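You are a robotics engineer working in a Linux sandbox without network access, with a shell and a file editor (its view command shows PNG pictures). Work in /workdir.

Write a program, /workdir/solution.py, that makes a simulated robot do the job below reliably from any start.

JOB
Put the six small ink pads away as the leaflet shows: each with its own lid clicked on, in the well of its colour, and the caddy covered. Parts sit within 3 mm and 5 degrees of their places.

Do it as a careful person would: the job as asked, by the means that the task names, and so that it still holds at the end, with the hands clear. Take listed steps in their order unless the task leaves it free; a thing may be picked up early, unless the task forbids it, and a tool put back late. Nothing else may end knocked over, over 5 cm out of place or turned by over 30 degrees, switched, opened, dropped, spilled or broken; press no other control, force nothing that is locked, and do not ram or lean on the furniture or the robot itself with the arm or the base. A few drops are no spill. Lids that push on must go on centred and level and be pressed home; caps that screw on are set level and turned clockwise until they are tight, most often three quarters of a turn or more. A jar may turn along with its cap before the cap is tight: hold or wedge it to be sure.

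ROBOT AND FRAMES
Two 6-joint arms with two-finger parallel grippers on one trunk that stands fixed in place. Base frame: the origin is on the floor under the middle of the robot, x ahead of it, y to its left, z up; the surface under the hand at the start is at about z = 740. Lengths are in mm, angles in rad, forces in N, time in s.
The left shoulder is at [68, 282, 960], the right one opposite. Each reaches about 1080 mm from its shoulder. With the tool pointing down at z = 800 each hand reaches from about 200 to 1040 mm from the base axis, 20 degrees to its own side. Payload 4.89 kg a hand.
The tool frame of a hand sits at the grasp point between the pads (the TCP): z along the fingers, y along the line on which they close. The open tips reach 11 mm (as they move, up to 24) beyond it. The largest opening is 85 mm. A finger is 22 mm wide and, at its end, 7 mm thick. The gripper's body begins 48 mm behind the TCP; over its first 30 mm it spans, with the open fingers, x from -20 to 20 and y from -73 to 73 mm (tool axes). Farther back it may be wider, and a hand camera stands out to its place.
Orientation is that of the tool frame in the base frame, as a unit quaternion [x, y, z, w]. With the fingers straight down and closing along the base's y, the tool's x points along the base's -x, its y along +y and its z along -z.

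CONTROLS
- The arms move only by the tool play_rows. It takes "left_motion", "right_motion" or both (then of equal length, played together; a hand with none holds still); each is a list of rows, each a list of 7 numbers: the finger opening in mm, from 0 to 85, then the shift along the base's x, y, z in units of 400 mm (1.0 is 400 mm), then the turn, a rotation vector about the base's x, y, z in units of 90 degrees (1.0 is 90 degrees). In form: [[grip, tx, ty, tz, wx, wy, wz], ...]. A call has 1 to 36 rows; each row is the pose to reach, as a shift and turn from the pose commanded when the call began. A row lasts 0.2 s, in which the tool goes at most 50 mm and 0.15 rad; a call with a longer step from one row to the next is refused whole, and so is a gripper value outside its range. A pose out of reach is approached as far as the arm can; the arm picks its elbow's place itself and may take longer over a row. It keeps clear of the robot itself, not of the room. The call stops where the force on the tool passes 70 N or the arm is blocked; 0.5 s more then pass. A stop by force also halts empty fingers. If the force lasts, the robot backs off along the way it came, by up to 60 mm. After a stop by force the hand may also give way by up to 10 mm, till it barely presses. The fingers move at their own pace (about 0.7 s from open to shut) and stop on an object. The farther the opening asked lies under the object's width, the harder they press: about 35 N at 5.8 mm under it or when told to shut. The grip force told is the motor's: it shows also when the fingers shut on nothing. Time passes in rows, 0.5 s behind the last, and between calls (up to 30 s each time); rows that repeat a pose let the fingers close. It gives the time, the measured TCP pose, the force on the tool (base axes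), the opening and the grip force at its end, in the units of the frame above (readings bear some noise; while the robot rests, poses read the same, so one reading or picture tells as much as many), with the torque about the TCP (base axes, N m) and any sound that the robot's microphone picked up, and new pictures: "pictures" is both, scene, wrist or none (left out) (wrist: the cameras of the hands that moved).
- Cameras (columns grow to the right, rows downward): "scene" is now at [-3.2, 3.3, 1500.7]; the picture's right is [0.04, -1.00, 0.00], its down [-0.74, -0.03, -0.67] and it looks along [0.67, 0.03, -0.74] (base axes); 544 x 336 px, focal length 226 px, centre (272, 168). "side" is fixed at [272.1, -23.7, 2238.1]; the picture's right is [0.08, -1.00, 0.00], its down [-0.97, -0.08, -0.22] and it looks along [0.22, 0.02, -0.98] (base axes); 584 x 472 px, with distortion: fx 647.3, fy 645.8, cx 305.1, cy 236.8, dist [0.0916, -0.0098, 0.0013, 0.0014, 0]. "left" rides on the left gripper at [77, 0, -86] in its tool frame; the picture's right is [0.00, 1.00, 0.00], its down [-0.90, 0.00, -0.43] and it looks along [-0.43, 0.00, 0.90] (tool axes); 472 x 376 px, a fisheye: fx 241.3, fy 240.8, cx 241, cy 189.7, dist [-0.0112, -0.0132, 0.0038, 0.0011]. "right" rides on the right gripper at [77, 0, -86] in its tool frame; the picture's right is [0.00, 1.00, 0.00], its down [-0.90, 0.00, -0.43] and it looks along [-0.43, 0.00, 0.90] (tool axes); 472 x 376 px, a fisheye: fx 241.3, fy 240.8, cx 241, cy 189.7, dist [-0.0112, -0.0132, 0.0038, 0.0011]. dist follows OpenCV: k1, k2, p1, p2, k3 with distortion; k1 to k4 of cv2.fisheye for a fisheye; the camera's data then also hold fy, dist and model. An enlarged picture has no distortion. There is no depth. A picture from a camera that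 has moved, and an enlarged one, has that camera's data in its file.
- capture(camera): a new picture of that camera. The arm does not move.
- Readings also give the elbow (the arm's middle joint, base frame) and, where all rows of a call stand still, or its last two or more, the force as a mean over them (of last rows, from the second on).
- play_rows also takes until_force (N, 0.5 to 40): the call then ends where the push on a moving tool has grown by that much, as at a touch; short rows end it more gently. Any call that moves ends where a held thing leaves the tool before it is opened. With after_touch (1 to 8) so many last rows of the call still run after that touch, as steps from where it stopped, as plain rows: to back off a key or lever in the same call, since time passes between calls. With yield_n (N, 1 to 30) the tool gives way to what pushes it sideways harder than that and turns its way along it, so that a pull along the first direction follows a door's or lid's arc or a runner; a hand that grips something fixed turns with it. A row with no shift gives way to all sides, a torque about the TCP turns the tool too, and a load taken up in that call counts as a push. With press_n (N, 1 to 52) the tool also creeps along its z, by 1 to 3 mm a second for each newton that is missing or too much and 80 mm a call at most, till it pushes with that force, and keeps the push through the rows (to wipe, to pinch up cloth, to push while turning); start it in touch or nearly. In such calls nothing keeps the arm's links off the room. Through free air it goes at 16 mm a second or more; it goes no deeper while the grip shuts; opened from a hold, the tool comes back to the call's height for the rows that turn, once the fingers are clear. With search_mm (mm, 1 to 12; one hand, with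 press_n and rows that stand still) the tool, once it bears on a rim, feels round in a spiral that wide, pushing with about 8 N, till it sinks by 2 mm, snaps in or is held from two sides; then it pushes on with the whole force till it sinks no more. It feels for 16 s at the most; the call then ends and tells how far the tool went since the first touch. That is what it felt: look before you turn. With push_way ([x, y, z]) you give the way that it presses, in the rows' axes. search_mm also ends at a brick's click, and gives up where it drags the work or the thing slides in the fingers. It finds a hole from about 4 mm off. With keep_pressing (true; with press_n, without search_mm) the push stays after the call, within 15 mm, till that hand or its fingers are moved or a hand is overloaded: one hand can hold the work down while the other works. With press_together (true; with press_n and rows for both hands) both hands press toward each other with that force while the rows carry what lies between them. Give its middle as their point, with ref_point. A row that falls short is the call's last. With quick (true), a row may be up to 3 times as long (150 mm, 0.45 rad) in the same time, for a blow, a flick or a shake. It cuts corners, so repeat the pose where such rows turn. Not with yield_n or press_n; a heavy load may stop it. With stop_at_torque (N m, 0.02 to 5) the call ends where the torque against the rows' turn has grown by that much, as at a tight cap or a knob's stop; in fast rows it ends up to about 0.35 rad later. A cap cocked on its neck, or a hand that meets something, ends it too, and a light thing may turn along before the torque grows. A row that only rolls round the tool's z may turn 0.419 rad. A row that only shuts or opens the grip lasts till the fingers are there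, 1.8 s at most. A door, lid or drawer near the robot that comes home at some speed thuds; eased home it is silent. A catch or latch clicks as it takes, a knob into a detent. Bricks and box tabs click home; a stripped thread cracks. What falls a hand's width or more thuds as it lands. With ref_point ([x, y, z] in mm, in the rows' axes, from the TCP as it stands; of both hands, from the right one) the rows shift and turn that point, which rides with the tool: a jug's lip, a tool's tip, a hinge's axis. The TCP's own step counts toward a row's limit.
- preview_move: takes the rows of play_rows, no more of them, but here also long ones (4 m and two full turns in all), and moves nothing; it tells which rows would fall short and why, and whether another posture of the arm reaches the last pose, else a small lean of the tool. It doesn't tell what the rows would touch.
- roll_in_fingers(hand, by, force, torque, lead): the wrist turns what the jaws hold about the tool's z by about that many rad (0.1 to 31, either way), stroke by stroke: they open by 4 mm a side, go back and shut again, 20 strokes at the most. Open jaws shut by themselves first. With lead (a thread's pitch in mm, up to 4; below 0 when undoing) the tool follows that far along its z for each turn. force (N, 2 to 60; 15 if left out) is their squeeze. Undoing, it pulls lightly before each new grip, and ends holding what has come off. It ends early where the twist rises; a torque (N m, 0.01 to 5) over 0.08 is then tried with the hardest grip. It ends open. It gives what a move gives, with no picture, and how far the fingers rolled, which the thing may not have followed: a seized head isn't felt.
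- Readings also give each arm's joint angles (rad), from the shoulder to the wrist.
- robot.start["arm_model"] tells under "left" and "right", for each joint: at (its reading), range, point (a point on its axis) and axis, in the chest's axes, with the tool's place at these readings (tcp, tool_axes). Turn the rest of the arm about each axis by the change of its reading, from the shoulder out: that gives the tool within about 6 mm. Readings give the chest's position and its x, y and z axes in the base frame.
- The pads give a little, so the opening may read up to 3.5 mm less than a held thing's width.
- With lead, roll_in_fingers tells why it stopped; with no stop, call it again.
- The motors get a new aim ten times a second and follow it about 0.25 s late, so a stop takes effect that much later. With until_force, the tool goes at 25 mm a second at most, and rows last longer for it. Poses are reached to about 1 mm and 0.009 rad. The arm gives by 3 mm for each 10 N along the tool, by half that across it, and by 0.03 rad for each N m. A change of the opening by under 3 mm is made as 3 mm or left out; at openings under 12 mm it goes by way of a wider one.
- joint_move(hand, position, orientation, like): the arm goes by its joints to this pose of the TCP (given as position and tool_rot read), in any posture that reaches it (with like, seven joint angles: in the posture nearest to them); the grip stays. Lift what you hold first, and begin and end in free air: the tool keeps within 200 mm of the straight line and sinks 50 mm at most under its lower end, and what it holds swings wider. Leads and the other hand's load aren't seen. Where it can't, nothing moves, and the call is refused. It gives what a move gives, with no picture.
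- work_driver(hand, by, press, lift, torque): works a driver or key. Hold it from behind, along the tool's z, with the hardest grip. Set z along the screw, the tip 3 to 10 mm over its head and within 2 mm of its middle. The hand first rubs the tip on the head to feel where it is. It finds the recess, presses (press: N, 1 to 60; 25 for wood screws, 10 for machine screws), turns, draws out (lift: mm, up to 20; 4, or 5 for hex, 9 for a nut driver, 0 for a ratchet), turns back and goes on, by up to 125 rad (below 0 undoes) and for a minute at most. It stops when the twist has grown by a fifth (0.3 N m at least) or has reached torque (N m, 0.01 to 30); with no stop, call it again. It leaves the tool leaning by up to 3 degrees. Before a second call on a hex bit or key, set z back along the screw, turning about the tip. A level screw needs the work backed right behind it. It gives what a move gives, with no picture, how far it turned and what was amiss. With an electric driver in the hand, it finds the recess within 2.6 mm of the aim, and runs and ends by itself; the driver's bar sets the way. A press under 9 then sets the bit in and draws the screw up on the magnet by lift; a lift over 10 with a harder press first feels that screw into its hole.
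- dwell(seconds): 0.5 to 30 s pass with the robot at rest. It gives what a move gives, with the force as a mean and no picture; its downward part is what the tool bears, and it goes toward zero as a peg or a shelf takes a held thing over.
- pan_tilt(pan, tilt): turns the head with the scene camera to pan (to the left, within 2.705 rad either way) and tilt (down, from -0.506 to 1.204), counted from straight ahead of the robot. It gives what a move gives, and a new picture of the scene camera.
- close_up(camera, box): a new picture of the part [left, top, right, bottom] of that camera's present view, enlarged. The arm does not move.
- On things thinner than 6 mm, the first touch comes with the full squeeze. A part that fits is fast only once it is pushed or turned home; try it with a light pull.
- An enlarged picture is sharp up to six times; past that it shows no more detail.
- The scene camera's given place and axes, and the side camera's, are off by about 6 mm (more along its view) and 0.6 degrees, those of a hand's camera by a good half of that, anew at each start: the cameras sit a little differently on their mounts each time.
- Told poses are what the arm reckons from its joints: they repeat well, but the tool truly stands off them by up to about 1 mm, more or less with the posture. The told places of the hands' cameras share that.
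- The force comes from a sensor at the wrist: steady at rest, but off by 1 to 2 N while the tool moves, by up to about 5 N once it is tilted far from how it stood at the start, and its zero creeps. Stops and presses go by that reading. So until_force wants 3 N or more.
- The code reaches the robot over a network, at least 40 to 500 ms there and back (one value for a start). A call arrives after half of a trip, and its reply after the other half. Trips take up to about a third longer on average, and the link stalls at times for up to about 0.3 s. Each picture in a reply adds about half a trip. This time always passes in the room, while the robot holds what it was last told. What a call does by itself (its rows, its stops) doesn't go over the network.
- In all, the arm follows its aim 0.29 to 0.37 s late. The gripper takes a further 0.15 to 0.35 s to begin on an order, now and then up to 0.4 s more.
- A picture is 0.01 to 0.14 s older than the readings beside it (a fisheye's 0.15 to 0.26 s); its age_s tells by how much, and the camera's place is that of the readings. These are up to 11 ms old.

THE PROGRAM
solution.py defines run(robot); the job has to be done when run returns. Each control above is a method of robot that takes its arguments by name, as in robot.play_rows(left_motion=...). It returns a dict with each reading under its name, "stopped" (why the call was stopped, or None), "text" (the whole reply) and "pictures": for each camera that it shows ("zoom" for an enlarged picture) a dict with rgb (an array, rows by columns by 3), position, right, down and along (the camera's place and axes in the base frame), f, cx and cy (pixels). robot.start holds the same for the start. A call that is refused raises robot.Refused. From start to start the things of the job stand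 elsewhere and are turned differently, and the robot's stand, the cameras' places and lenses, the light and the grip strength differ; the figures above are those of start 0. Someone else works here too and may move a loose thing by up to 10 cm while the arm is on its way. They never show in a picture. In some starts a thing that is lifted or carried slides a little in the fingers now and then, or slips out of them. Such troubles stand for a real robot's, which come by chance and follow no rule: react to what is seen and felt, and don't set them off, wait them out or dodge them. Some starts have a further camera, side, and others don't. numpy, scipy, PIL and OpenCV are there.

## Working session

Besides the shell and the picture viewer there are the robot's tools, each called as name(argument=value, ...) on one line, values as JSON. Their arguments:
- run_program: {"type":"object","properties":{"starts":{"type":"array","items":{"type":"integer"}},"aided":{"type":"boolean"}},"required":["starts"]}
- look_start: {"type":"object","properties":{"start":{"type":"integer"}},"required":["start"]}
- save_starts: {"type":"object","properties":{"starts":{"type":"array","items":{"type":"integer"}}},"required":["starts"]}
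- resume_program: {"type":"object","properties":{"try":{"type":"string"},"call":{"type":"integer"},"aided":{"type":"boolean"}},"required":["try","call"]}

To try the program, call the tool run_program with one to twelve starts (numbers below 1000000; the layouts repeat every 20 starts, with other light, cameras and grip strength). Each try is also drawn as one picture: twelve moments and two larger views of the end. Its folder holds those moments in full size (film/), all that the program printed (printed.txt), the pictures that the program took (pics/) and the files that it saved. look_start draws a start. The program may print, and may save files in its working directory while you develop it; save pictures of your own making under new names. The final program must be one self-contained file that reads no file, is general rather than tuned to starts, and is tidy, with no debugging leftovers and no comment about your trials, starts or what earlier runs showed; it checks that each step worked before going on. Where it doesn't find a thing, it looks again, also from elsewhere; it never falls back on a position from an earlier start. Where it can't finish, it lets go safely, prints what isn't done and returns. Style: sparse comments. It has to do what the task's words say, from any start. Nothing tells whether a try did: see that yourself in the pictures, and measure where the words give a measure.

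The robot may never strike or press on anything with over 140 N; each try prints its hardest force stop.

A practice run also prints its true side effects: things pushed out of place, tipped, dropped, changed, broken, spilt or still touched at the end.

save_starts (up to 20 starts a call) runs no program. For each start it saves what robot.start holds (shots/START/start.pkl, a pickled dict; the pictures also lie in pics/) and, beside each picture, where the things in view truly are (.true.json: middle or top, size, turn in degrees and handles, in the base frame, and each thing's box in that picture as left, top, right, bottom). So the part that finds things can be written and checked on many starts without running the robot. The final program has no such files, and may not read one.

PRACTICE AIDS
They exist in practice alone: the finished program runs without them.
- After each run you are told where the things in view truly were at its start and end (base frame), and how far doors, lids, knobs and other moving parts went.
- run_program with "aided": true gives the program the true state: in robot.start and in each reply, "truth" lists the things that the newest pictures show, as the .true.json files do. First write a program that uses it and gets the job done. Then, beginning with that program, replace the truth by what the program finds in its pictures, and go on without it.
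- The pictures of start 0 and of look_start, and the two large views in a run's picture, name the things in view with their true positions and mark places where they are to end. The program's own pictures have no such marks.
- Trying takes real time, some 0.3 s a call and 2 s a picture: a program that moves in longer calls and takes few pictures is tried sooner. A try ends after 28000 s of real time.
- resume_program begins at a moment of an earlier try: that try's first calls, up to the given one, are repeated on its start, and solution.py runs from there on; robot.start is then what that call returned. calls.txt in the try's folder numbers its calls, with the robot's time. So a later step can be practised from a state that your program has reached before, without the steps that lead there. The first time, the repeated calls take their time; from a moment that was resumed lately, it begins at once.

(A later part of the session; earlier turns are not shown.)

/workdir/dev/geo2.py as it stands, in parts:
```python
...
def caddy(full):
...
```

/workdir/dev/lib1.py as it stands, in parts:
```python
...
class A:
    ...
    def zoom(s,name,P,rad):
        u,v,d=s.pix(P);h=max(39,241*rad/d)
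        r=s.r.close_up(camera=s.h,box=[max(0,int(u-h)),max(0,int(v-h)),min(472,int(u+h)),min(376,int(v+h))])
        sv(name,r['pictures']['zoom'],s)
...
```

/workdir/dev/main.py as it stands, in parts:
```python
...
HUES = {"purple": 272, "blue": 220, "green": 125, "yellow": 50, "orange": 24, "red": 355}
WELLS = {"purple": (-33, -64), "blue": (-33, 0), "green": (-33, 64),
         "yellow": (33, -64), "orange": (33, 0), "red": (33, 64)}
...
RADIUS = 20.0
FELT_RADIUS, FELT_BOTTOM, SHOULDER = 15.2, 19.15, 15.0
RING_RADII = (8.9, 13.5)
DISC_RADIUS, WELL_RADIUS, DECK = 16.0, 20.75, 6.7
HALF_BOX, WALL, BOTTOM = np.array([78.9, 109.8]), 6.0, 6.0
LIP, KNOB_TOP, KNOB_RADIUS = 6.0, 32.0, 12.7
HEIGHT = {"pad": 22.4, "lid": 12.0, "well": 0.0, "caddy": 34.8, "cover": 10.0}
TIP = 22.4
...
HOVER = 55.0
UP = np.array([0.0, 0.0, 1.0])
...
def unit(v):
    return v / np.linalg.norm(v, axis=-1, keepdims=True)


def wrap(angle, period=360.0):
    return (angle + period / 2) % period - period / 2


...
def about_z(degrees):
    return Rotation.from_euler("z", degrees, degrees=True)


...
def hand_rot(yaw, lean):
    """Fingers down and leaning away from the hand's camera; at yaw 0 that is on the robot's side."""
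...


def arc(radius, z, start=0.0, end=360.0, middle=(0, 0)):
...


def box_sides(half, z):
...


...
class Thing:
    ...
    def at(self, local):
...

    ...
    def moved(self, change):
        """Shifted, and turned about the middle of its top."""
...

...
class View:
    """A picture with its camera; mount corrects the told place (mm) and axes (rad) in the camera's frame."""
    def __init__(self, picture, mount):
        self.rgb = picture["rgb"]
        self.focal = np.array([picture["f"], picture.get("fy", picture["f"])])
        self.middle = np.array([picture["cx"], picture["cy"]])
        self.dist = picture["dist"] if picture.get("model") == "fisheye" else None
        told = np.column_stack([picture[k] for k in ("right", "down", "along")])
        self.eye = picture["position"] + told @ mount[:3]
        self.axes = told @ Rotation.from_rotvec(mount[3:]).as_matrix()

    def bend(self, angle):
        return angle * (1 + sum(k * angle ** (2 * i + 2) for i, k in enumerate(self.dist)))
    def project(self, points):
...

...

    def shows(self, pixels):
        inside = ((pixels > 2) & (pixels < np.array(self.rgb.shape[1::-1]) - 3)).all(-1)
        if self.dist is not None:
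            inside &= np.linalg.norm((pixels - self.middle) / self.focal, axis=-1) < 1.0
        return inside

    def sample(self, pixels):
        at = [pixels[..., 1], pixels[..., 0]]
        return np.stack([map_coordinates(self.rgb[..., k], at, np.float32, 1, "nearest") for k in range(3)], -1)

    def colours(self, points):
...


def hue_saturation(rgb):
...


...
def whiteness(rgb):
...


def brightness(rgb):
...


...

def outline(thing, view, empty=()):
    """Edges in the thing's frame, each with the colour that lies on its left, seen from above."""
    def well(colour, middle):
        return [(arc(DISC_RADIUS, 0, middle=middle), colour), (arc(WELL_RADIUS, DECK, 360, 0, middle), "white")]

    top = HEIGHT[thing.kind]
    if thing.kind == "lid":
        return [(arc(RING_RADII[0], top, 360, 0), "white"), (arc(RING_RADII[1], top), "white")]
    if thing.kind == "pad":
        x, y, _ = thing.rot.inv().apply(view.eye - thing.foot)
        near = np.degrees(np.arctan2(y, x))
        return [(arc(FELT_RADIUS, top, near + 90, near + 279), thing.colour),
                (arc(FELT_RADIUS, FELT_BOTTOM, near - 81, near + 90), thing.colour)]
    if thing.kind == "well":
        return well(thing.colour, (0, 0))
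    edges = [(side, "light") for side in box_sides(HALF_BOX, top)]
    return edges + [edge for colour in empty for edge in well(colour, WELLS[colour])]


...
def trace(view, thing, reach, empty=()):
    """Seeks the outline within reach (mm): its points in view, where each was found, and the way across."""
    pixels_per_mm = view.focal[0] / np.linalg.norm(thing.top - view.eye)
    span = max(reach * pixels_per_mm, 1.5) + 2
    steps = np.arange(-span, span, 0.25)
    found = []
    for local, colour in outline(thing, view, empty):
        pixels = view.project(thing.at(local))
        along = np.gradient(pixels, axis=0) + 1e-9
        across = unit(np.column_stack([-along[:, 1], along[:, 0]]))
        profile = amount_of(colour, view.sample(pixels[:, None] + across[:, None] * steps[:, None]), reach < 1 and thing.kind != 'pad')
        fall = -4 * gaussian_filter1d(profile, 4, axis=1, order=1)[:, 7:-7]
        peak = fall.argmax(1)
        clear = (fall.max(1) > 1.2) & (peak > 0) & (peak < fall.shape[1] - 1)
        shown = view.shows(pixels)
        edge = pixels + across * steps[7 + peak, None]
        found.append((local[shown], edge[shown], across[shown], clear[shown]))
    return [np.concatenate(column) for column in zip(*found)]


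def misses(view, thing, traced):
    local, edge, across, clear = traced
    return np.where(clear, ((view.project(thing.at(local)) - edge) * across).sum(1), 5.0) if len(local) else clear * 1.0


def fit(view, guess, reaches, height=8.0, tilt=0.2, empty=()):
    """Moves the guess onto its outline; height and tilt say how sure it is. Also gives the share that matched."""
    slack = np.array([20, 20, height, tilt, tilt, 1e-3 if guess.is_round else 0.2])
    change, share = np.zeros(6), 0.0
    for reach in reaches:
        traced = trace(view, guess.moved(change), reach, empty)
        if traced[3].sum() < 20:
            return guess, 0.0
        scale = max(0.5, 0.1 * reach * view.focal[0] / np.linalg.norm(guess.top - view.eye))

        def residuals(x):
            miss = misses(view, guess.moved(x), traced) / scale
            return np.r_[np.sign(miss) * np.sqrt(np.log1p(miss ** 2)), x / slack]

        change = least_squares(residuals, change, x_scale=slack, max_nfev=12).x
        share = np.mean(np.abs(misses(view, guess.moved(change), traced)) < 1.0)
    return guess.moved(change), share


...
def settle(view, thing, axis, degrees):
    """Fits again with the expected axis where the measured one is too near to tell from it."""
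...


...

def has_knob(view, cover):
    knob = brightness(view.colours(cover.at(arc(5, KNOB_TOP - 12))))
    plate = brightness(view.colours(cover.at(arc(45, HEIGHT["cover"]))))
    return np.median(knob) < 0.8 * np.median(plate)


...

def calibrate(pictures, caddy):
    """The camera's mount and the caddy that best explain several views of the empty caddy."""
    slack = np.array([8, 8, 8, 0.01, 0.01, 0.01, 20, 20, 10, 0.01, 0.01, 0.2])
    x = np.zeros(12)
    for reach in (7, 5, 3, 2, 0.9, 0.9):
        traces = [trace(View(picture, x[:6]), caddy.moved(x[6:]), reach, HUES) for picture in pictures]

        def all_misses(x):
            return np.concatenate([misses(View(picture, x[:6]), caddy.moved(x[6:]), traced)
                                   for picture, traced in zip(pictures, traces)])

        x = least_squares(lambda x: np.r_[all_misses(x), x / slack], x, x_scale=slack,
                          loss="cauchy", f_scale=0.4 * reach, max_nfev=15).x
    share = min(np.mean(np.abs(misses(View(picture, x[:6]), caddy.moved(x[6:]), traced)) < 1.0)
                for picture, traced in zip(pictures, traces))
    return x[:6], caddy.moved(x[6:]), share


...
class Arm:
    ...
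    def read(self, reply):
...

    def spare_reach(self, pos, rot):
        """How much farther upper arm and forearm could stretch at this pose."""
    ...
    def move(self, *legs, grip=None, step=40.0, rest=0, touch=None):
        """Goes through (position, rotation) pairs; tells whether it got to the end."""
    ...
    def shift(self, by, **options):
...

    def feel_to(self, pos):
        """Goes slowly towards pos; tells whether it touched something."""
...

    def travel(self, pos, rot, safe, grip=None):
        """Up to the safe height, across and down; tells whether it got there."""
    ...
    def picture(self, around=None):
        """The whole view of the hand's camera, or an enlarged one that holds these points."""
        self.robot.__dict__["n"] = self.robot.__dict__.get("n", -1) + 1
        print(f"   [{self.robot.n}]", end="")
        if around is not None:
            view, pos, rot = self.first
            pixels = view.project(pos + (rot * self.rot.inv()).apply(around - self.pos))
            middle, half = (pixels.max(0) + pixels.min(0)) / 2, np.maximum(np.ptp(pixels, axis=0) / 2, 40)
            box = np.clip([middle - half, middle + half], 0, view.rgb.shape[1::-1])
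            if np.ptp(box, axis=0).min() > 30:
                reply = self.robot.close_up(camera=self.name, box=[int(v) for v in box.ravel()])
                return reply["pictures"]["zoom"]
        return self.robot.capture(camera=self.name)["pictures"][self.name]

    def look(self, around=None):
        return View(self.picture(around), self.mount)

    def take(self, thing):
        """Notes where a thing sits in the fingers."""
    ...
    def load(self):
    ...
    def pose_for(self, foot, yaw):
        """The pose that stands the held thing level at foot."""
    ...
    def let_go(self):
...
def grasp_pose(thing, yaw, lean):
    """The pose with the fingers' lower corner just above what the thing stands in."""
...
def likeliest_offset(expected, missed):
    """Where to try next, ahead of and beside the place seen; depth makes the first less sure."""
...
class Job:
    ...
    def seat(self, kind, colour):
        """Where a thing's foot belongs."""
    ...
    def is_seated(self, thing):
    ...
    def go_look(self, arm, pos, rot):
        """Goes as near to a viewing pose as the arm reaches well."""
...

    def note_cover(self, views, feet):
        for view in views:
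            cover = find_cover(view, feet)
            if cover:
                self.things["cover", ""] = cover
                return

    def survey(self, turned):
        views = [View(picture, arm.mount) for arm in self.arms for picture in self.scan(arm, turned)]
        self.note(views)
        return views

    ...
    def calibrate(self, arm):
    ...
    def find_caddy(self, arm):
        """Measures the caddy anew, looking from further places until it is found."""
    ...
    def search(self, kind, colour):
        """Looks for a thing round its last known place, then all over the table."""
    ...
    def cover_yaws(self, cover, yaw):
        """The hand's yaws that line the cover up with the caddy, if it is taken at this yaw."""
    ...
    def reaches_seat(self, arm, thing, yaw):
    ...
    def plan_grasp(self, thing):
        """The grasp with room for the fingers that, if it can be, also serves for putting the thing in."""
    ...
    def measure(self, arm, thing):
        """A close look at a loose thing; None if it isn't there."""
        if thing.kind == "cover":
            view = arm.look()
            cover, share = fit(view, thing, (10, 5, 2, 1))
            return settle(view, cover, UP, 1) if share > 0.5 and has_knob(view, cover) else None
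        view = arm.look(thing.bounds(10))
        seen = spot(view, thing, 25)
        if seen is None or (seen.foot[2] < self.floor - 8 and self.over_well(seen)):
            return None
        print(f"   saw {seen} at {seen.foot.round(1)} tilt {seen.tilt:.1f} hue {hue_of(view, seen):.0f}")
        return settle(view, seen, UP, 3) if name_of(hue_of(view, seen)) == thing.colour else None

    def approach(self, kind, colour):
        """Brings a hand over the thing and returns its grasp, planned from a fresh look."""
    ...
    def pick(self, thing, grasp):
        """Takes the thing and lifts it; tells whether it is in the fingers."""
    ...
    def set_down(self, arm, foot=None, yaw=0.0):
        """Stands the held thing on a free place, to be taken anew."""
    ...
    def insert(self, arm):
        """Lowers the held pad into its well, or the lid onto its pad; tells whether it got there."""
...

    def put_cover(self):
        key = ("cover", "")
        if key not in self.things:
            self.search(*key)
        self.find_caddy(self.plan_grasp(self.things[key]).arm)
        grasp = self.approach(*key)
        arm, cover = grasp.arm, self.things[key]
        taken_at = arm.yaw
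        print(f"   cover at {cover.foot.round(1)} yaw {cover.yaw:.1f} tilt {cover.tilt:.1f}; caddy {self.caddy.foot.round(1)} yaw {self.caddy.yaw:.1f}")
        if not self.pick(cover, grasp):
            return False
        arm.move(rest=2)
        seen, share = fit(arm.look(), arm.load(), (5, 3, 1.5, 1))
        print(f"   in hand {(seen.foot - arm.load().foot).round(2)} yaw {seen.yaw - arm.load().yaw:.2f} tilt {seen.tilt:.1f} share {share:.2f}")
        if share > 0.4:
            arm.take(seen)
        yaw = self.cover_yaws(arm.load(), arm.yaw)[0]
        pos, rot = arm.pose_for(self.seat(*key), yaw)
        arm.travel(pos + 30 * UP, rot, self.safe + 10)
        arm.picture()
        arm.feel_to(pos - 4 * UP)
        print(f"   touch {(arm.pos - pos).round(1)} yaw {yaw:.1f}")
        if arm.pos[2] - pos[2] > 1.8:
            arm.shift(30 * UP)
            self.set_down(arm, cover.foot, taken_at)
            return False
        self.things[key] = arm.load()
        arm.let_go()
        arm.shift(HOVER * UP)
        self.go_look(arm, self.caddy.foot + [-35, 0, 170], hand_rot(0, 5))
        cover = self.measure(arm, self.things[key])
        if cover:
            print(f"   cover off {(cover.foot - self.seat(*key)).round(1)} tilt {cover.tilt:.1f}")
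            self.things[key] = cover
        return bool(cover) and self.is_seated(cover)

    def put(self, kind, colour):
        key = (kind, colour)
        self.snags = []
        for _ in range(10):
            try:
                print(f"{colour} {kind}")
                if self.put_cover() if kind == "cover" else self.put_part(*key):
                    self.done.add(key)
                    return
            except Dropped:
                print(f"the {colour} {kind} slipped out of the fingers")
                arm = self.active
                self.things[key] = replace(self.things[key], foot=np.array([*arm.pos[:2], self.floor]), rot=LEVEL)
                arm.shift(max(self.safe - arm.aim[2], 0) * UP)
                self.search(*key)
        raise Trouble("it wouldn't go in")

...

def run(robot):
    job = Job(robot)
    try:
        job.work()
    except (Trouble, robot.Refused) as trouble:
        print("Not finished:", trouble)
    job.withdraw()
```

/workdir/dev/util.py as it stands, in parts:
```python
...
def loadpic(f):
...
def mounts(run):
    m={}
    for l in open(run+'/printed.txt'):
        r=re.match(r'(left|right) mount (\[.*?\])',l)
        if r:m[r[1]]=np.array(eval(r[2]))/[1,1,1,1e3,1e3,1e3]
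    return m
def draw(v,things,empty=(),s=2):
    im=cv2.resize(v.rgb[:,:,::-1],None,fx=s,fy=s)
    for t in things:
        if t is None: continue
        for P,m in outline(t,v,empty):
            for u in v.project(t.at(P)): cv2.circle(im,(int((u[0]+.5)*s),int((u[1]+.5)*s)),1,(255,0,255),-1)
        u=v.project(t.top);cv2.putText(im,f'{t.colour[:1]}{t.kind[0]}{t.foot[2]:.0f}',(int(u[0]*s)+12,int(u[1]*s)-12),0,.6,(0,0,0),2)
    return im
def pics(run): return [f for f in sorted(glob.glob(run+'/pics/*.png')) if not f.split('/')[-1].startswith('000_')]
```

View /tmp/m.png

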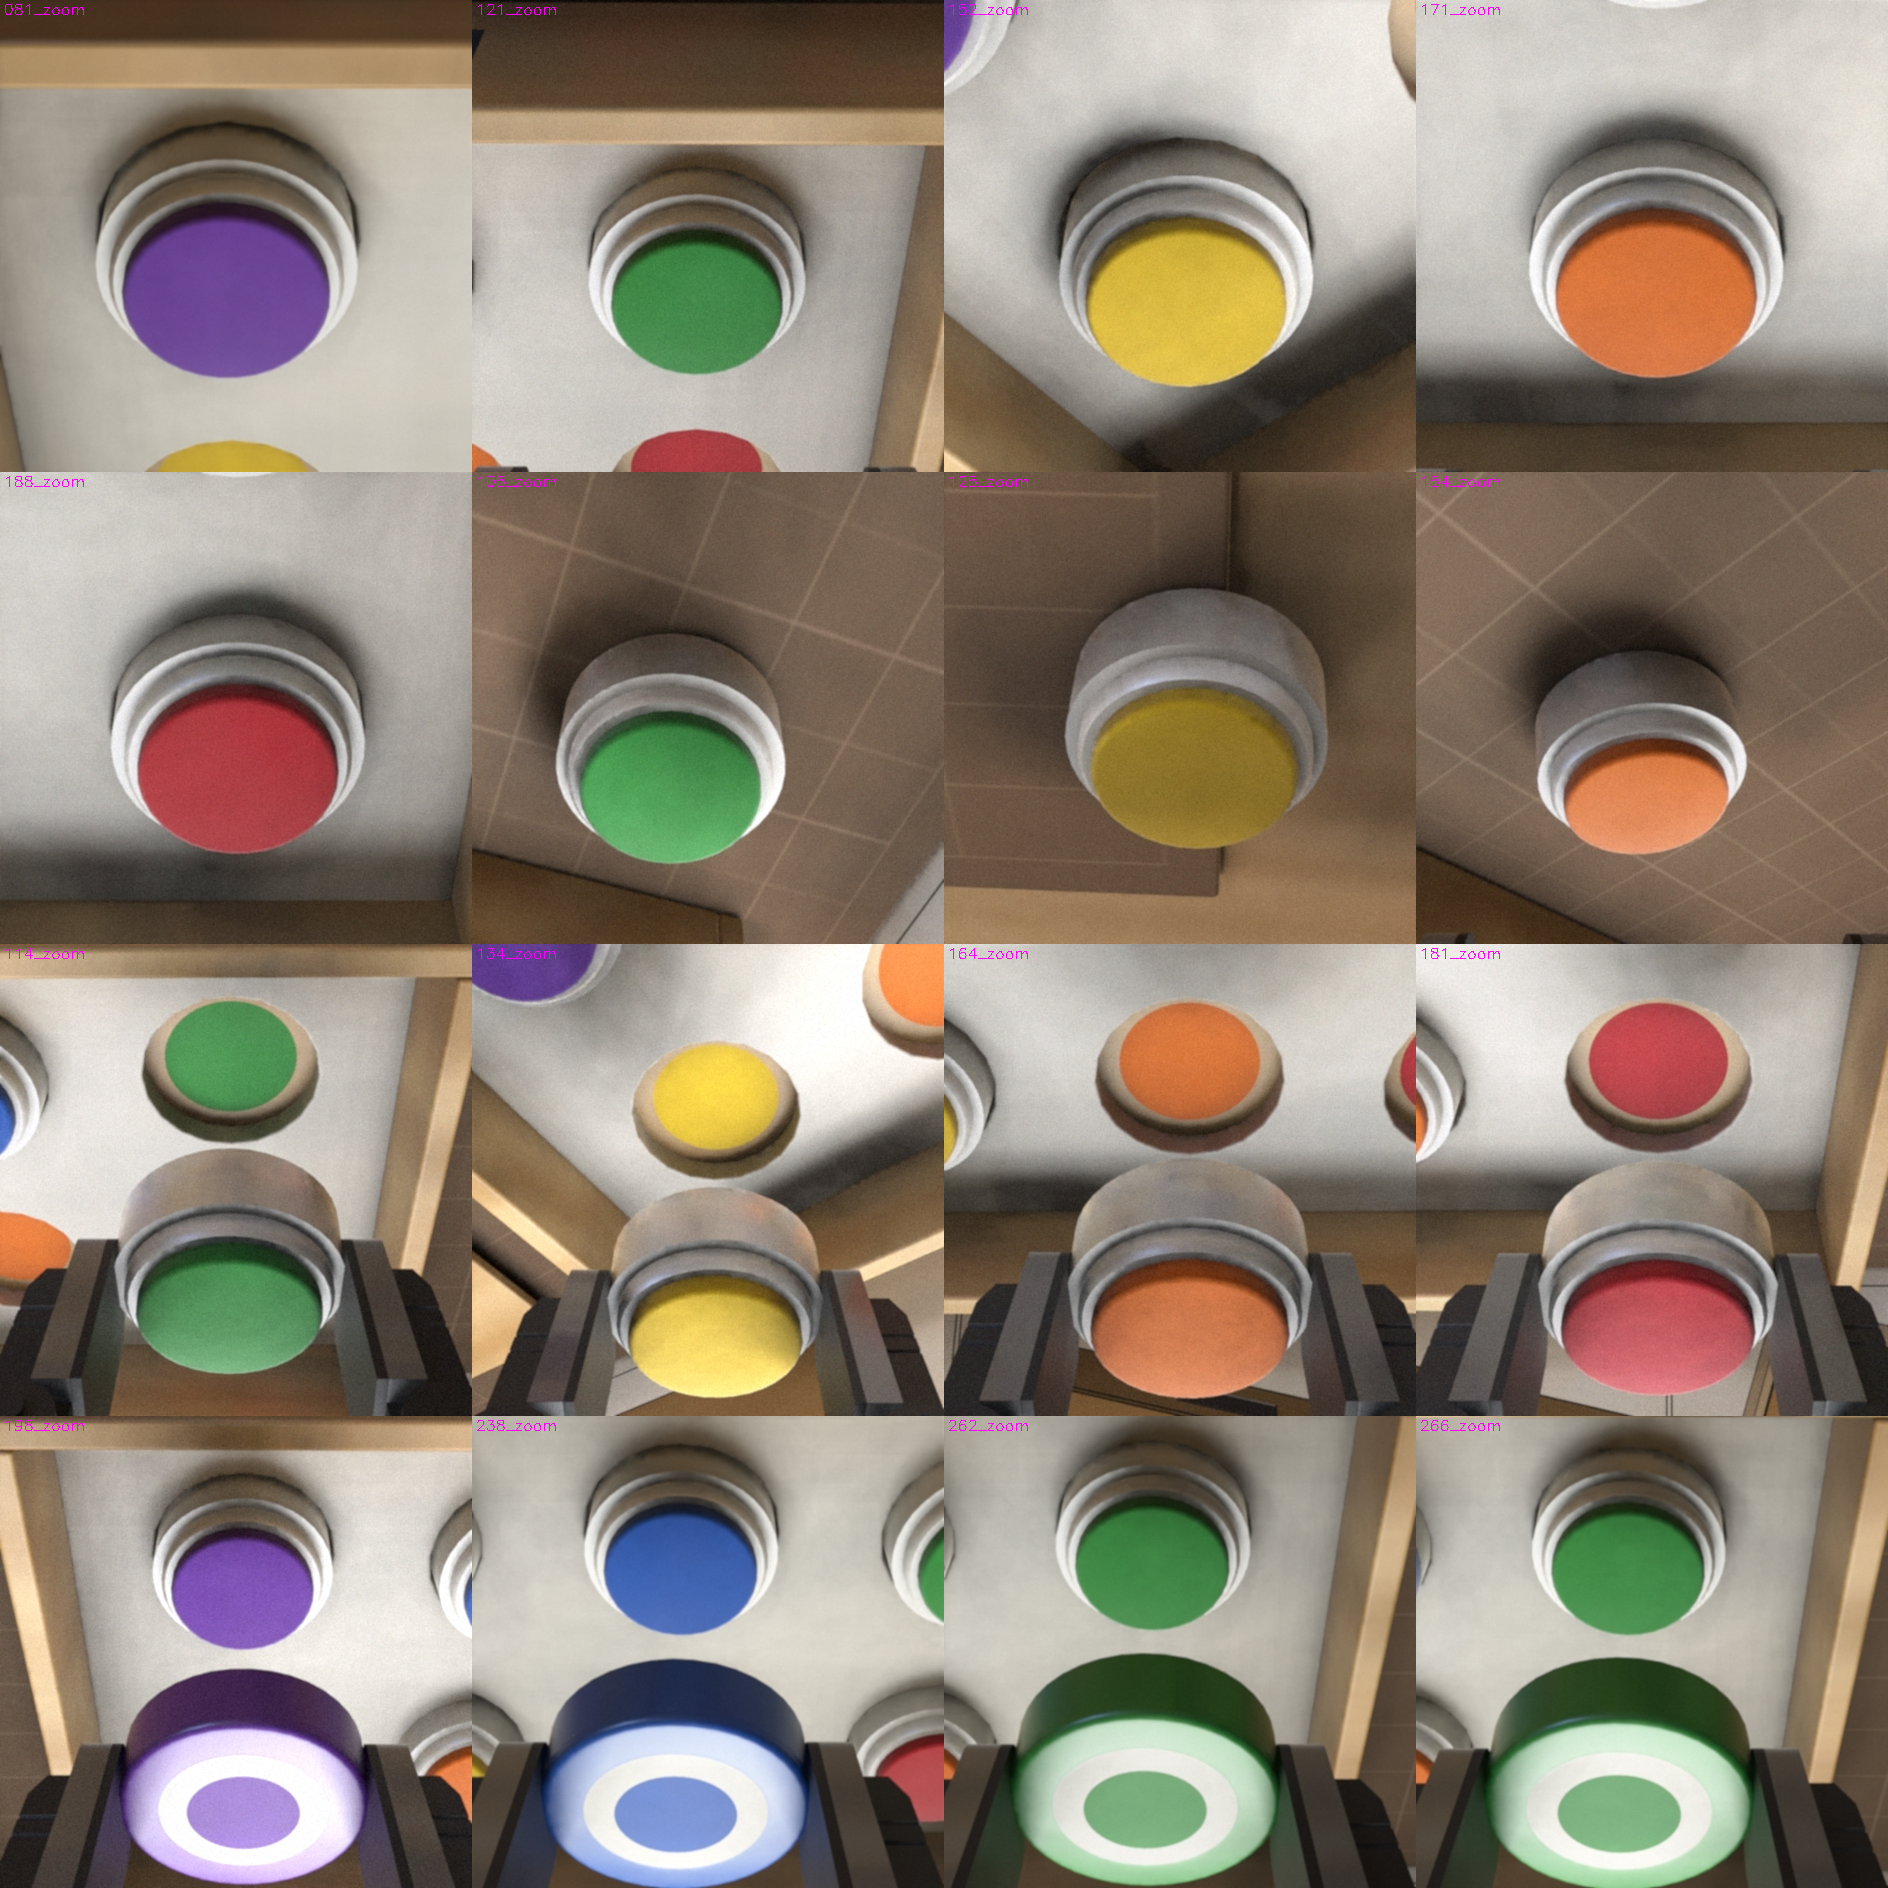

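```bash
cd /workdir && python - <<'E'
s=open('dev/main.py').read()
def rep(a,b,c=1):
    global s
    assert s.count(a)>=1,a
    s=s.replace(a,b)
def between(a,b,new):
    global s
    i=s.index(a);j=s.index(b,i);s=s[:i]+new+s[j:]
between("def outline(","def misses(",'''def outline(thing, empty=()):
    """Edges in the thing's frame, each with the colour that lies on its left, seen from above."""
    def well(colour, middle):
        return [(arc(DISC_RADIUS, 0, middle=middle), colour), (arc(WELL_RADIUS, DECK, 360, 0, middle), "white")]

    top = HEIGHT[thing.kind]
    if thing.kind == "lid":
        return [(arc(RING_RADII[0], top, 360, 0), "white"), (arc(RING_RADII[1], top), "white")]
    if thing.kind == "pad":
        return [(arc(FELT_RADIUS, top), thing.colour)]
    if thing.kind == "well":
        return well(thing.colour, (0, 0))
    edges = [(side, "light") for side in box_sides(HALF_BOX, top)]
    return edges + [edge for colour in empty for edge in well(colour, WELLS[colour])]


def amount_of(colour, profiles):
    """How much of a colour each sample has, in linear light, where blur doesn't shift an edge."""
    light = profiles ** 2.2
    light = 150 * light / (light.mean((1, 2), keepdims=True) + 300)
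    if colour in HUES:
        return light @ (np.cos(np.radians(HUES[colour] - np.array([0, 120, 240]))) - LAM)
    return whiteness(light) if colour == "white" else brightness(light)


LAM, FIRST = 0.1, 0.3


def trace(view, thing, reach, empty=()):
    """Seeks the outline within reach (mm): its points in view, where each was found, and the way across."""
    pixels_per_mm = view.focal[0] / np.linalg.norm(thing.top - view.eye)
    span = max(reach * pixels_per_mm, 1.5) + 2
    steps = np.arange(-span, span, 0.25)
    found = []
    for local, colour in outline(thing, empty):
        pixels = view.project(thing.at(local))
        along = unit(np.gradient(pixels, axis=0) + 1e-9)
        across = np.column_stack([-along[:, 1], along[:, 0]])
        lines = pixels[:, None] + across[:, None] * steps[:, None]
        profile = amount_of(colour, np.mean([view.sample(lines + k * along[:, None]) for k in (-1.5, 0, 1.5)], 0))
        fall = -4 * gaussian_filter1d(profile, 4, axis=1, order=1)[:, 7:-7]
        peak = fall.argmax(1)
        if thing.kind == "pad":  # the felt's top ends at the first edge, its side at the second
            peak = ((fall[:, :-1] > fall[:, 1:]) & (fall[:, :-1] > FIRST * fall.max(1, keepdims=True))).argmax(1)
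        clear = (fall.max(1) > 2.5) & (peak > 0) & (peak < fall.shape[1] - 1)
        shown = view.shows(pixels)
        edge = pixels + across * steps[7 + peak, None]
        found.append((local[shown], edge[shown], across[shown], clear[shown]))
    return [np.concatenate(column) for column in zip(*found)]


''')
rep("FELT_RADIUS, FELT_BOTTOM, SHOULDER = 15.2, 19.15, 15.0","FELT_RADIUS, SHOULDER = 15.2, 15.0")
open('dev/main.py','w').write(s)
s=open('dev/util.py').read()
s=s.replace("outline(t,v,empty)","outline(t,empty)").replace("r=re.match(r'(left","r=re.search(r'(left")
open('dev/util.py','w').write(s)
E
cat > /tmp/t.py <<'E'
import sys; sys.path.insert(0,'dev')
from util import *
import main
R='runs/011_start0';m=mounts(R);fs=pics(R)
D=[]
for l in open(R+'/printed.txt'):
    r=re.search(r'\[(\d+)\]\s+saw (\w+) pad at \[(.*?)\]',l)
    if r: col=r[2];p=np.array(r[3].split(),float);z=min((740,748,754),key=lambda z:abs(z-p[2]-.3));p[2]=z;D.append((int(r[1]),col,p,'hover'))
    r=re.search(r'\[(\d+)\]\s+standing',l)
    if r and int(r[1])<48: D.append((int(r[1]),col,p,'held'))
D+=[(50,'purple',np.array([787.5,-114,754]),'t'),(52,'purple',np.array([787.5,-114,754]),'t'),(58,'blue',np.array([787,-50,754]),'t'),(63,'green',np.array([787,14,754]),'t'),(65,'green',np.array([787,14,754]),'t')]
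arm=lambda n:'right' if n in (20,21,22,23,24) or n>54 else 'left'
V={n:View(loadpic(fs[n]),m[arm(n)]) for n,*_ in D}
for lam,first,fr in ((0.1,.3,15.2),(0,.3,15.2),(.2,.3,15.2),(.1,.2,15.2)):
    main.LAM,main.FIRST,main.FELT_RADIUS=lam,first,fr
    o=[]
    for n,col,p,tag in D:
        v=V[n];t,s=fit(v,Thing('pad',col,p),(3,1.5,.8,.5));u=settle(v,t,UP,10)
        d=np.linalg.norm(u.top-v.eye)/(v.eye[2]-u.top[2])
        o.append([t.tilt,(u.foot[2]-p[2])*d,s])
        if (lam,first)==(.1,.3):print(n,arm(n),col,tag,p[2],np.array(o[-1]),t.foot[2].round(1))
    o=np.array(o);print(lam,first,fr,o.mean(0),o.std(0))
E
python /tmp/t.py
```

```text
18 left purple hover 740.0 [0. 0. 0.] 740.0
19 left purple held 740.0 [ 0.6  11.17  0.9 ] 745.0
20 right purple hover 748.0 [ 2.55 -3.5   0.9 ] 748.4
21 right purple held 748.0 [ 1.22 -2.62  0.78] 747.7
23 right purple hover 754.0 [ 1.83 -2.69  0.85] 754.0
24 right purple hover 754.0 [ 2.76 -2.31  0.88] 754.0
25 left blue hover 748.0 [ 2.44 -0.78  0.75] 748.5
26 left blue held 748.0 [ 1.33 -3.25  0.75] 747.2
28 left blue hover 754.0 [ 2.31 -3.81  0.82] 754.2
29 left green hover 748.0 [ 2.44 -2.28  0.88] 748.6
30 left green held 748.0 [ 0.95 -2.9   0.88] 747.2
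32 left green hover 754.0 [ 2.07 -4.38  0.82] 753.3
33 left green hover 754.0 [ 2.73 -2.37  0.82] 753.9
34 left yellow hover 748.0 [2.01 1.2  0.75] 746.5
35 left yellow held 748.0 [ 2.96 -3.26  0.55] 744.8
38 left yellow hover 754.0 [ 2.39 -3.4   0.88] 754.1
39 left orange hover 748.0 [ 1.45 -3.42  0.93] 747.8
40 left orange hover 748.0 [ 2.49 -1.34  0.78] 748.6
41 left orange held 748.0 [ 1.4  -2.88  0.78] 746.9
43 left orange hover 754.0 [ 2.28 -3.3   0.72] 754.4
44 left red hover 748.0 [ 1.89 -3.07  0.75] 747.3
45 left red held 748.0 [ 1.62 -4.29  0.7 ] 747.0
47 left red hover 754.0 [ 2.2  -2.83  0.8 ] 754.1
50 left purple t 754.0 [ 1.99 -3.97  0.88] 753.4
52 left purple t 754.0 [ 2.32 -4.02  0.88] 753.7
58 right blue t 754 [ 2.29 -2.87  0.88] 754.5
63 right green t 754 [ 2.23 -3.13  0.85] 754.2
65 right green t 754 [ 2.32 -3.22  0.82] 754.3
0.1 0.3 15.2 [ 1.97 -2.27  0.78] [0.67 2.86 0.17]
0 0.3 15.2 [ 1.53 -1.93  0.83] [0.69 2.85 0.19]
0.2 0.3 15.2 [ 2.27 -1.78  0.76] [0.98 5.2  0.18]
0.1 0.2 15.2 [ 2.23 -2.33  0.77] [1.34 6.11 0.18]
```

```bash
cd /workdir && python - <<'E'
s=open('dev/main.py').read()
def rep(a,b,c=1):
    global s
    assert s.count(a)>=1,a
    s=s.replace(a,b)
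rep("def outline(thing, empty=()):","def outline(thing, view, empty=()):")
rep("for local, colour in outline(thing, empty):","for local, colour in outline(thing, view, empty):")
rep('''        return [(arc(FELT_RADIUS, top), thing.colour)]
''','''        rim = arc(FELT_RADIUS, top)
        facing = np.maximum(rim[:, :2] @ unit(thing.rot.inv().apply(view.eye - thing.top)[:2]) / FELT_RADIUS, 0)
        rim[:, :2] *= 1 - FELT_BEVEL / FELT_RADIUS * facing[:, None] ** POW
        return [(rim, thing.colour)]
''')
rep("LAM, FIRST = 0.1, 0.3","LAM, FIRST, FELT_BEVEL, POW = 0.0, 0.3, 0.4, 1")
open('dev/main.py','w').write(s)
s=open('dev/util.py').read()
s=s.replace("outline(t,empty)","outline(t,v,empty)")
open('dev/util.py','w').write(s)
s=open('/tmp/t.py').read()
s=s.replace("n in (20,21","n in (18,19,20,21")
s=s.replace("for lam,first,fr in ((0.1,.3,15.2),(0,.3,15.2),(.2,.3,15.2),(.1,.2,15.2)):","for lam,first,fr,bv,pw in ((0.0,.3,15.2,.4,.5),(0,.3,15.2,.4,1),(0,.3,15.2,.6,.5),(0,.3,15.3,.6,.25),(0.05,.3,15.2,.5,.5),(0,.4,15.2,.4,.5)):")
s=s.replace("main.FELT_RADIUS=lam,first,fr","main.FELT_RADIUS,main.FELT_BEVEL,main.POW=lam,first,fr,bv,pw").replace("(lam,first)==(.1,.3)","(lam,first,bv,pw)==(0,.3,.4,.5)").replace("print(lam,first,fr,","print(lam,first,fr,bv,pw,")
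open('/tmp/t.py','w').write(s)
E
python /tmp/t.py
```

```text
18 right purple hover 740.0 [ 1.08 -1.57  0.9 ] 740.4
19 right purple held 740.0 [ 0.21 -0.81  0.95] 739.8
20 right purple hover 748.0 [1.66 0.53 0.9 ] 748.8
21 right purple held 748.0 [ 0.34 -1.34  0.88] 747.5
23 right purple hover 754.0 [ 1.27 -0.56  0.95] 754.9
24 right purple hover 754.0 [ 2.2  -0.73  0.9 ] 754.8
25 left blue hover 748.0 [ 1.66 -1.67  0.78] 748.8
26 left blue held 748.0 [ 0.6  -2.1   0.72] 747.4
28 left blue hover 754.0 [ 1.59 -1.35  0.9 ] 754.9
29 left green hover 748.0 [ 1.19 -0.07  0.82] 748.3
30 left green held 748.0 [ 0.52 -1.55  0.9 ] 746.7
32 left green hover 754.0 [ 1.15 -1.67  0.93] 753.7
33 left green hover 754.0 [ 2.27 -0.49  0.82] 753.8
34 left yellow hover 748.0 [2.01 0.92 0.78] 747.6
35 left yellow held 748.0 [ 2.05 -1.84  0.57] 746.9
38 left yellow hover 754.0 [ 1.5  -1.34  0.9 ] 754.0
39 left orange hover 748.0 [ 0.9  -1.3   0.93] 748.1
40 left orange hover 748.0 [ 1.76 -0.53  0.88] 748.7
41 left orange held 748.0 [ 1.24 -2.55  0.78] 747.1
43 left orange hover 754.0 [ 1.52 -1.    0.88] 754.6
44 left red hover 748.0 [ 1.64 -1.17  0.78] 748.1
45 left red held 748.0 [ 1.74 -2.57  0.65] 747.7
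47 left red hover 754.0 [ 0.92 -0.89  0.75] 754.0
50 left purple t 754.0 [ 0.91 -1.31  0.95] 754.0
52 left purple t 754.0 [ 1.13 -1.44  0.95] 754.1
58 right blue t 754 [ 1.39 -0.48  0.97] 755.1
63 right green t 754 [ 1.23 -0.58  0.93] 754.9
65 right green t 754 [ 1.08 -0.65  0.95] 754.7
0.0 0.3 15.2 0.4 0.5 [ 1.31 -1.08  0.86] [0.52 0.78 0.1 ]
0 0.3 15.2 0.4 1 [ 1.21 -1.33  0.86] [0.59 0.82 0.1 ]
0 0.3 15.2 0.6 0.5 [ 1.14 -0.33  0.85] [0.56 0.83 0.1 ]
0 0.3 15.3 0.6 0.25 [ 1.18 -1.1   0.82] [0.59 0.7  0.12]
0.05 0.3 15.2 0.5 0.5 [ 1.43 -0.76  0.85] [0.53 0.75 0.09]
0 0.4 15.2 0.4 0.5 [ 1.29 -1.01  0.86] [0.54 0.8  0.1 ]
```

```bash
cd /workdir && python - <<'E'
s=open('dev/main.py').read()
def rep(a,b,c=1):
    global s
    assert s.count(a)>=1,a
    s=s.replace(a,b)
rep("LAM, FIRST, FELT_BEVEL, POW = 0.0, 0.3, 0.4, 1\n\n\n","")
rep("(np.cos(np.radians(HUES[colour] - np.array([0, 120, 240]))) - LAM)","np.cos(np.radians(HUES[colour] - np.array([0, 120, 240])))")
rep("FIRST * fall.max","0.3 * fall.max")
rep("facing[:, None] ** POW","np.sqrt(facing[:, None])")
rep("FELT_RADIUS, SHOULDER = 15.2, 15.0","FELT_RADIUS, FELT_BEVEL, SHOULDER = 15.15, 0.6, 15.0")
rep("RING_RADII = (8.9, 13.5)","RING_RADII = (9.0, 13.6)")
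rep('''        scale = max(0.5, 0.1 * reach * view.focal[0] / np.linalg.norm(guess.top - view.eye))
''','''        scale = max(0.5, 0.1 * reach * pixels_per_mm)
''')
rep('''    change, share = np.zeros(6), 0.0
''','''    pixels_per_mm = view.focal[0] / np.linalg.norm(guess.top - view.eye)
    change, share = np.zeros(6), 0.0
''')
rep("share = np.mean(np.abs(misses(view, guess.moved(change), traced)) < 1.0)","share = np.mean(np.abs(misses(view, guess.moved(change), traced)) < max(1.0, 0.25 * pixels_per_mm))")
open('dev/main.py','w').write(s)
E
cat >> dev/util.py <<'E'
class Mock:
    def __init__(s,n): s.start=pickle.load(open(f'/workdir/shots/{n}/start.pkl','rb'))
E
cat > /tmp/t.py <<'E'
import sys; sys.path.insert(0,'dev')
from util import *
import time
j=Job(Mock(0));j.caddy=Thing('caddy','',np.array([820,-50,754.]))
t=Thing('pad','purple',np.array([538.4,55.7,739.7]))
j.things['lid','red']=Thing('lid','red',np.array([650,15,748.]))
j.active=j.arms[1]
t0=time.time();g=j.plan_grasp(t);print(time.time()-t0,g.arm.name,g.pos,g.rot.as_euler('ZYX',degrees=True),g.opening)
E
python /tmp/t.py; sed -n 36,50p runs/011_start0/calls.txt; python -c "
import json,glob
for f in sorted(glob.glob('/workdir/runs/011_start0/pics/*zoom.json'))[10:13]: print(f,open(f).read())"
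```

```text
0.06604194641113281 right [536.47  55.7  772.48] [180.  15. 180.] 56.0
36 59.9 s close_up
37 63.0 s play_rows
38 63.2 s close_up
39 68.6 s play_rows
40 68.8 s close_up
41 70.2 s play_rows
42 72.8 s play_rows
43 74.5 s play_rows
44 74.7 s close_up
45 76.2 s play_rows
46 79.8 s play_rows
47 83.8 s play_rows
48 85.3 s play_rows
49 86.5 s play_rows
50 88.6 s play_rows
/workdir/runs/011_start0/pics/051_zoom.json {"position": [418.2, 62.2, 865.1], "right": [-0.0013, 0.9968, -0.0799], "down": [0.5793, 0.0659, 0.8125], "along": [0.8152, -0.0453, -0.5774], "f": 1023.5, "cx": 228.8, "cy": 410.8, "age_s": 0.18}
/workdir/runs/011_start0/pics/056_zoom.json {"position": [424.7, 74.5, 812.5], "right": [0.1696, 0.9855, -0.0044], "down": [0.5884, -0.0977, 0.8027], "along": [0.7906, -0.1387, -0.5964], "f": 767.6, "cx": 259.3, "cy": 144.5, "age_s": 0.154}
/workdir/runs/011_start0/pics/065_zoom.json {"position": [571.3, -155.6, 897.6], "right": [-0.0004, 1.0, 0.0005], "down": [0.7601, -0.0, 0.6497], "along": [0.6497, 0.0006, -0.7601], "f": 1063.9, "cx": 254.7, "cy": 347.2, "age_s": 0.168}
```

```bash
cd /workdir && sed -n '3,15p' runs/011_start0/printed.txt; cat > /tmp/t.py <<'E'
import sys; sys.path.insert(0,'dev')
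from util import *
j=Job(Mock(0));j.caddy=Thing('caddy','',np.array([820,-50,754.]))
t=Thing('pad','purple',np.array([538.4,55.7,739.7]))
for a in j.arms:
  for lean in (0,15,28):
    print(a.name,lean,[round(a.spare_reach(*grasp_pose(t,y,lean))) for y in (-10,0,10)], j.reaches_seat(a,t,0))
E
python /tmp/t.py
```

```text
map cover [620.  18. 751.] 5
map blue lid [ 702. -226.  743.] 7
map green lid [ 645. -344.  750.] 5
map orange lid [466. 144. 740.] 11
map purple lid [ 582. -155.  745.] 15
map red lid [650.  14. 750.] 1
map yellow lid [ 566. -235.  740.] 11
map blue pad [781. 211. 740.] 2
map green pad [872. 102. 740.] 1
map orange pad [807. 120. 740.] 15
map purple pad [537.  54. 740.] 5
map red pad [811. 341. 743.] 10
map yellow pad [879. 374. 745.] 8
left 0 [324, 325, 325] 78.51154999934965
left 15 [336, 336, 335] 78.51154999934965
left 28 [337, 336, 334] 78.51154999934965
right 0 [225, 224, 224] 195.27766264660113
right 15 [224, 224, 225] 195.27766264660113
right 28 [223, 224, 226] 195.27766264660113
```

```bash
cd /workdir && python - <<'E'
s=open('dev/main.py').read()
def rep(a,b,c=1):
    global s
    assert s.count(a)>=1,a
    s=s.replace(a,b)
def between(a,b,new):
    global s
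    i=s.index(a);j=s.index(b,i);s=s[:i]+new+s[j:]
rep('''        self.axes = told @ Rotation.from_rotvec(mount[3:]).as_matrix()
''','''        self.axes = told @ Rotation.from_rotvec(mount[3:]).as_matrix()
        self.hand = picture.get("hand")
''')
between("    def shows(self, pixels):","    def sample(",'''    def shows(self, points):
        """Which points are in the picture and not behind the hand."""
        pixels = self.project(points)
        shown = ((pixels > 2) & (pixels < np.array(self.rgb.shape[1::-1]) - 3)).all(-1)
        if self.dist is not None:
            shown &= np.linalg.norm((pixels - self.middle) / self.focal, axis=-1) < 1.0
        pos, rot, opening = self.hand
        eye, ray = (self.eye - pos) @ rot.as_matrix(), (points - self.eye) @ rot.as_matrix()
        for x in (12, 0, -12):
            part = (x - eye[0]) / np.minimum(ray[..., 0], -1e-6)
            out, z = np.abs(eye[1] + part * ray[..., 1]) - opening / 2, eye[2] + part * ray[..., 2]
            shown &= (part > 1) | (z > TIP + 2) | (out > 50) | (out < -1) & (z > -32)
        return shown

''')
rep("        shown = view.shows(pixels)\n","        shown = view.shows(thing.at(local))\n")
between("def has_knob(","def calibrate(",'''def plate_contrast(view, cover):
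    """Along the cover's edge, where in view: how much darker it is just outside."""
    def grey(margins):
        return np.array([brightness(view.colours(cover.at(np.vstack(box_sides(HALF_BOX + m, HEIGHT["cover"])))))
                         for m in margins]) + 10

    shown = view.shows(cover.at(np.vstack(box_sides(HALF_BOX, HEIGHT["cover"]))))
    return np.log(grey((-5, -10)).min(0) / grey((3, 7)).min(0))[shown]


def cover_likeness(view, cover):
    knob, plate = (np.median(view.colours(cover.at(ring)), 0) for ring in (arc(4, KNOB_TOP - 10), arc(45, HEIGHT["cover"])))
    contrast = plate_contrast(view, cover)
    if brightness(knob) > 0.9 * brightness(plate) or abs(wrap(hue_saturation(plate)[0] - 35)) > 30 or cover.tilt > 25:
        return 0.0
    return np.sum(contrast > 0.13) / max(len(contrast), 70)


def find_cover(view, feet):
    """The cover, as a light plate round a dark knob with its foot at about one of these heights, and its likeness."""
    cell, knob = 3.0, feet[0] + KNOB_TOP - 12
    offsets = np.arange(-330, 331, cell)
    grid = np.stack([*np.meshgrid(view.eye[0] + offsets, view.eye[1] + offsets), np.full((len(offsets),) * 2, knob)], -1)
    grey = cv2.GaussianBlur(brightness(view.colours(grid)), (0, 0), 1.5)
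    ring = cv2.circle(np.zeros((29, 29), np.uint8), (14, 14), 14, 1)
    darkness = cv2.erode(grey, ring) / (grey + 10) * view.shows(grid)
    peaks = np.argwhere((darkness == cv2.dilate(darkness, np.ones((15, 15)))) & (darkness > 1.05))
    found = [(None, 0.0)]
    for peak, foot in product(sorted(peaks, key=lambda p: -darkness[tuple(p)])[:4], feet):
        ray = grid[tuple(peak)] - view.eye
        middle = view.eye + ray * (foot + KNOB_TOP - 12 - view.eye[2]) / ray[2] - (KNOB_TOP - 12) * UP
        guess = max((Thing("cover", "", middle, about_z(yaw)) for yaw in range(-90, 90, 4)),
                    key=lambda cover: np.clip(plate_contrast(view, cover), -0.1, 0.3).sum())
        cover, share = fit(view, guess, (14, 8, 4, 2, 1))
        found.append((cover, min(share, cover_likeness(view, cover))))
    return max(found, key=lambda entry: entry[1])


''')
between("    def note_cover(","    def survey(",'''    def note_cover(self, views, feet):
        cover, likeness = max((find_cover(view, feet) for view in views), key=lambda entry: entry[1])
        print(f"   cover likeness {likeness:.2f}")
        if likeness > 0.55:
            self.things["cover", ""] = cover

''')
rep("if share > 0.5 and has_knob(view, cover) else None","if min(share, cover_likeness(view, cover)) > 0.5 else None")
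between("        if around is not None:","    def look(",'''        box = None
        if around is not None:
            view, pos, rot = self.first
            pixels = view.project(pos + (rot * self.rot.inv()).apply(around - self.pos))
            middle, half = (pixels.max(0) + pixels.min(0)) / 2, np.maximum(np.ptp(pixels, axis=0) / 2, 40)
            box = np.clip([middle - half, middle + half], 0, view.rgb.shape[1::-1])
        if box is not None and np.ptp(box, axis=0).min() > 30:
            reply, name = self.robot.close_up(camera=self.name, box=[int(v) for v in box.ravel()]), "zoom"
        else:
            reply, name = self.robot.capture(camera=self.name), self.name
        if self.robot.n == 0: print(sorted(reply))
        before = self.pos
        if self.name + "_position" in reply:
            self.read(reply)
        LOG.append(dict(arm=self.name, pos=self.pos, quat=self.rot.as_quat(), opening=self.opening, mount=self.mount, drift=self.pos - before))
        return {**reply["pictures"][name], "hand": (self.pos, self.rot, self.opening)}

''')
rep('''def run(robot):
    job = Job(robot)
''','''LOG = []


def run(robot):
    try:
        run_(robot)
    finally:
        import pickle
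        pickle.dump(LOG, open("log.pkl", "wb"))


def run_(robot):
    job = Job(robot)
''')
between("    def put_cover(self):","    def put(self",'''    def put_cover(self):
        key = ("cover", "")
        if key not in self.things:
            self.search(*key)
        self.find_caddy(self.plan_grasp(self.things[key]).arm)
        grasp = self.approach(*key)
        arm, cover = grasp.arm, self.things[key]
        taken_at = arm.yaw
        print(f"   cover at {cover.foot.round(1)} yaw {cover.yaw:.1f} tilt {cover.tilt:.1f}; caddy {self.caddy.foot.round(1)} yaw {self.caddy.yaw:.1f}")
        if not self.pick(cover, grasp):
            return False
        if not self.close_caddy(arm):
            self.set_down(arm, cover.foot, taken_at)
            return False
        self.things[key] = arm.load()
        arm.let_go()
        arm.shift(HOVER * UP)
        self.go_look(arm, self.caddy.foot + [-35, 0, 170], hand_rot(0, 5))
        cover = self.measure(arm, self.things[key])
        if cover:
            print(f"   cover off {(cover.foot - self.seat(*key)).round(1)} tilt {cover.tilt:.1f}")
            self.things[key] = cover
        return bool(cover) and self.is_seated(cover)

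    def close_caddy(self, arm):
        """Lowers the held cover until its lip is in the caddy; tells whether it got there."""
        foot, missed = self.seat("cover", ""), []
        for _ in range(4):
            pos, rot = arm.pose_for(foot, self.cover_yaws(arm.load(), arm.yaw)[0])
            arm.travel(pos + rot.apply([25, 0, 0]) + 40 * UP, rot, self.safe + 10)
            view = arm.look()
            seen, share = fit(view, arm.load(), (12, 6, 3, 1.5, 1), height=2, tilt=0.05)
            print(f"   in hand {(seen.foot - arm.load().foot).round(2)} yaw {seen.yaw - arm.load().yaw:.2f} tilt {seen.tilt:.1f} share {share:.2f}")
            if share > 0.5:
                arm.take(seen)
            yaw = self.cover_yaws(arm.load(), arm.yaw)[0]
            pos, rot = arm.pose_for(foot, yaw)
            arm.move((pos + 30 * UP, rot), step=15.0)
            for _ in range(3):
                goal = pos + about_z(yaw).apply([*likeliest_offset(np.zeros(2), missed), 0])
                arm.move((goal + 11 * UP, rot), step=15.0)
                arm.feel_to(goal - 4 * UP)
                off = about_z(-yaw).apply(arm.load().foot - foot)
                print(f"   touch {off.round(2)} for {about_z(-yaw).apply(goal - pos)[:2].round(2)} yaw {yaw} {arm.name}")
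                if off[2] < 2:
                    return True
                missed.append(off[:2])
            arm.shift(30 * UP)
        return False

''')
open('dev/main.py','w').write(s)
s=open('dev/util.py').read()
s+='''
def views(run):
    """all pictures of a run as Views (final mounts)"""
    L=pickle.load(open(run+'/log.pkl','rb'));m=mounts(run);fs=pics(run)
    class V:
        log=L;files=fs
        def pic(s,n): return {**loadpic(fs[n]),'hand':(L[n]['pos'],Rotation.from_quat(L[n]['quat']),L[n]['opening'])}
        def __getitem__(s,n): return View(s.pic(n),m.get(L[n]['arm'],np.zeros(6)))
        def __len__(s): return len(L)
    return V()
'''
open('dev/util.py','w').write(s)
E
cp dev/main.py solution.py; python -c "import sys;sys.path.insert(0,'dev');import util"
```

```text
(no output)
```

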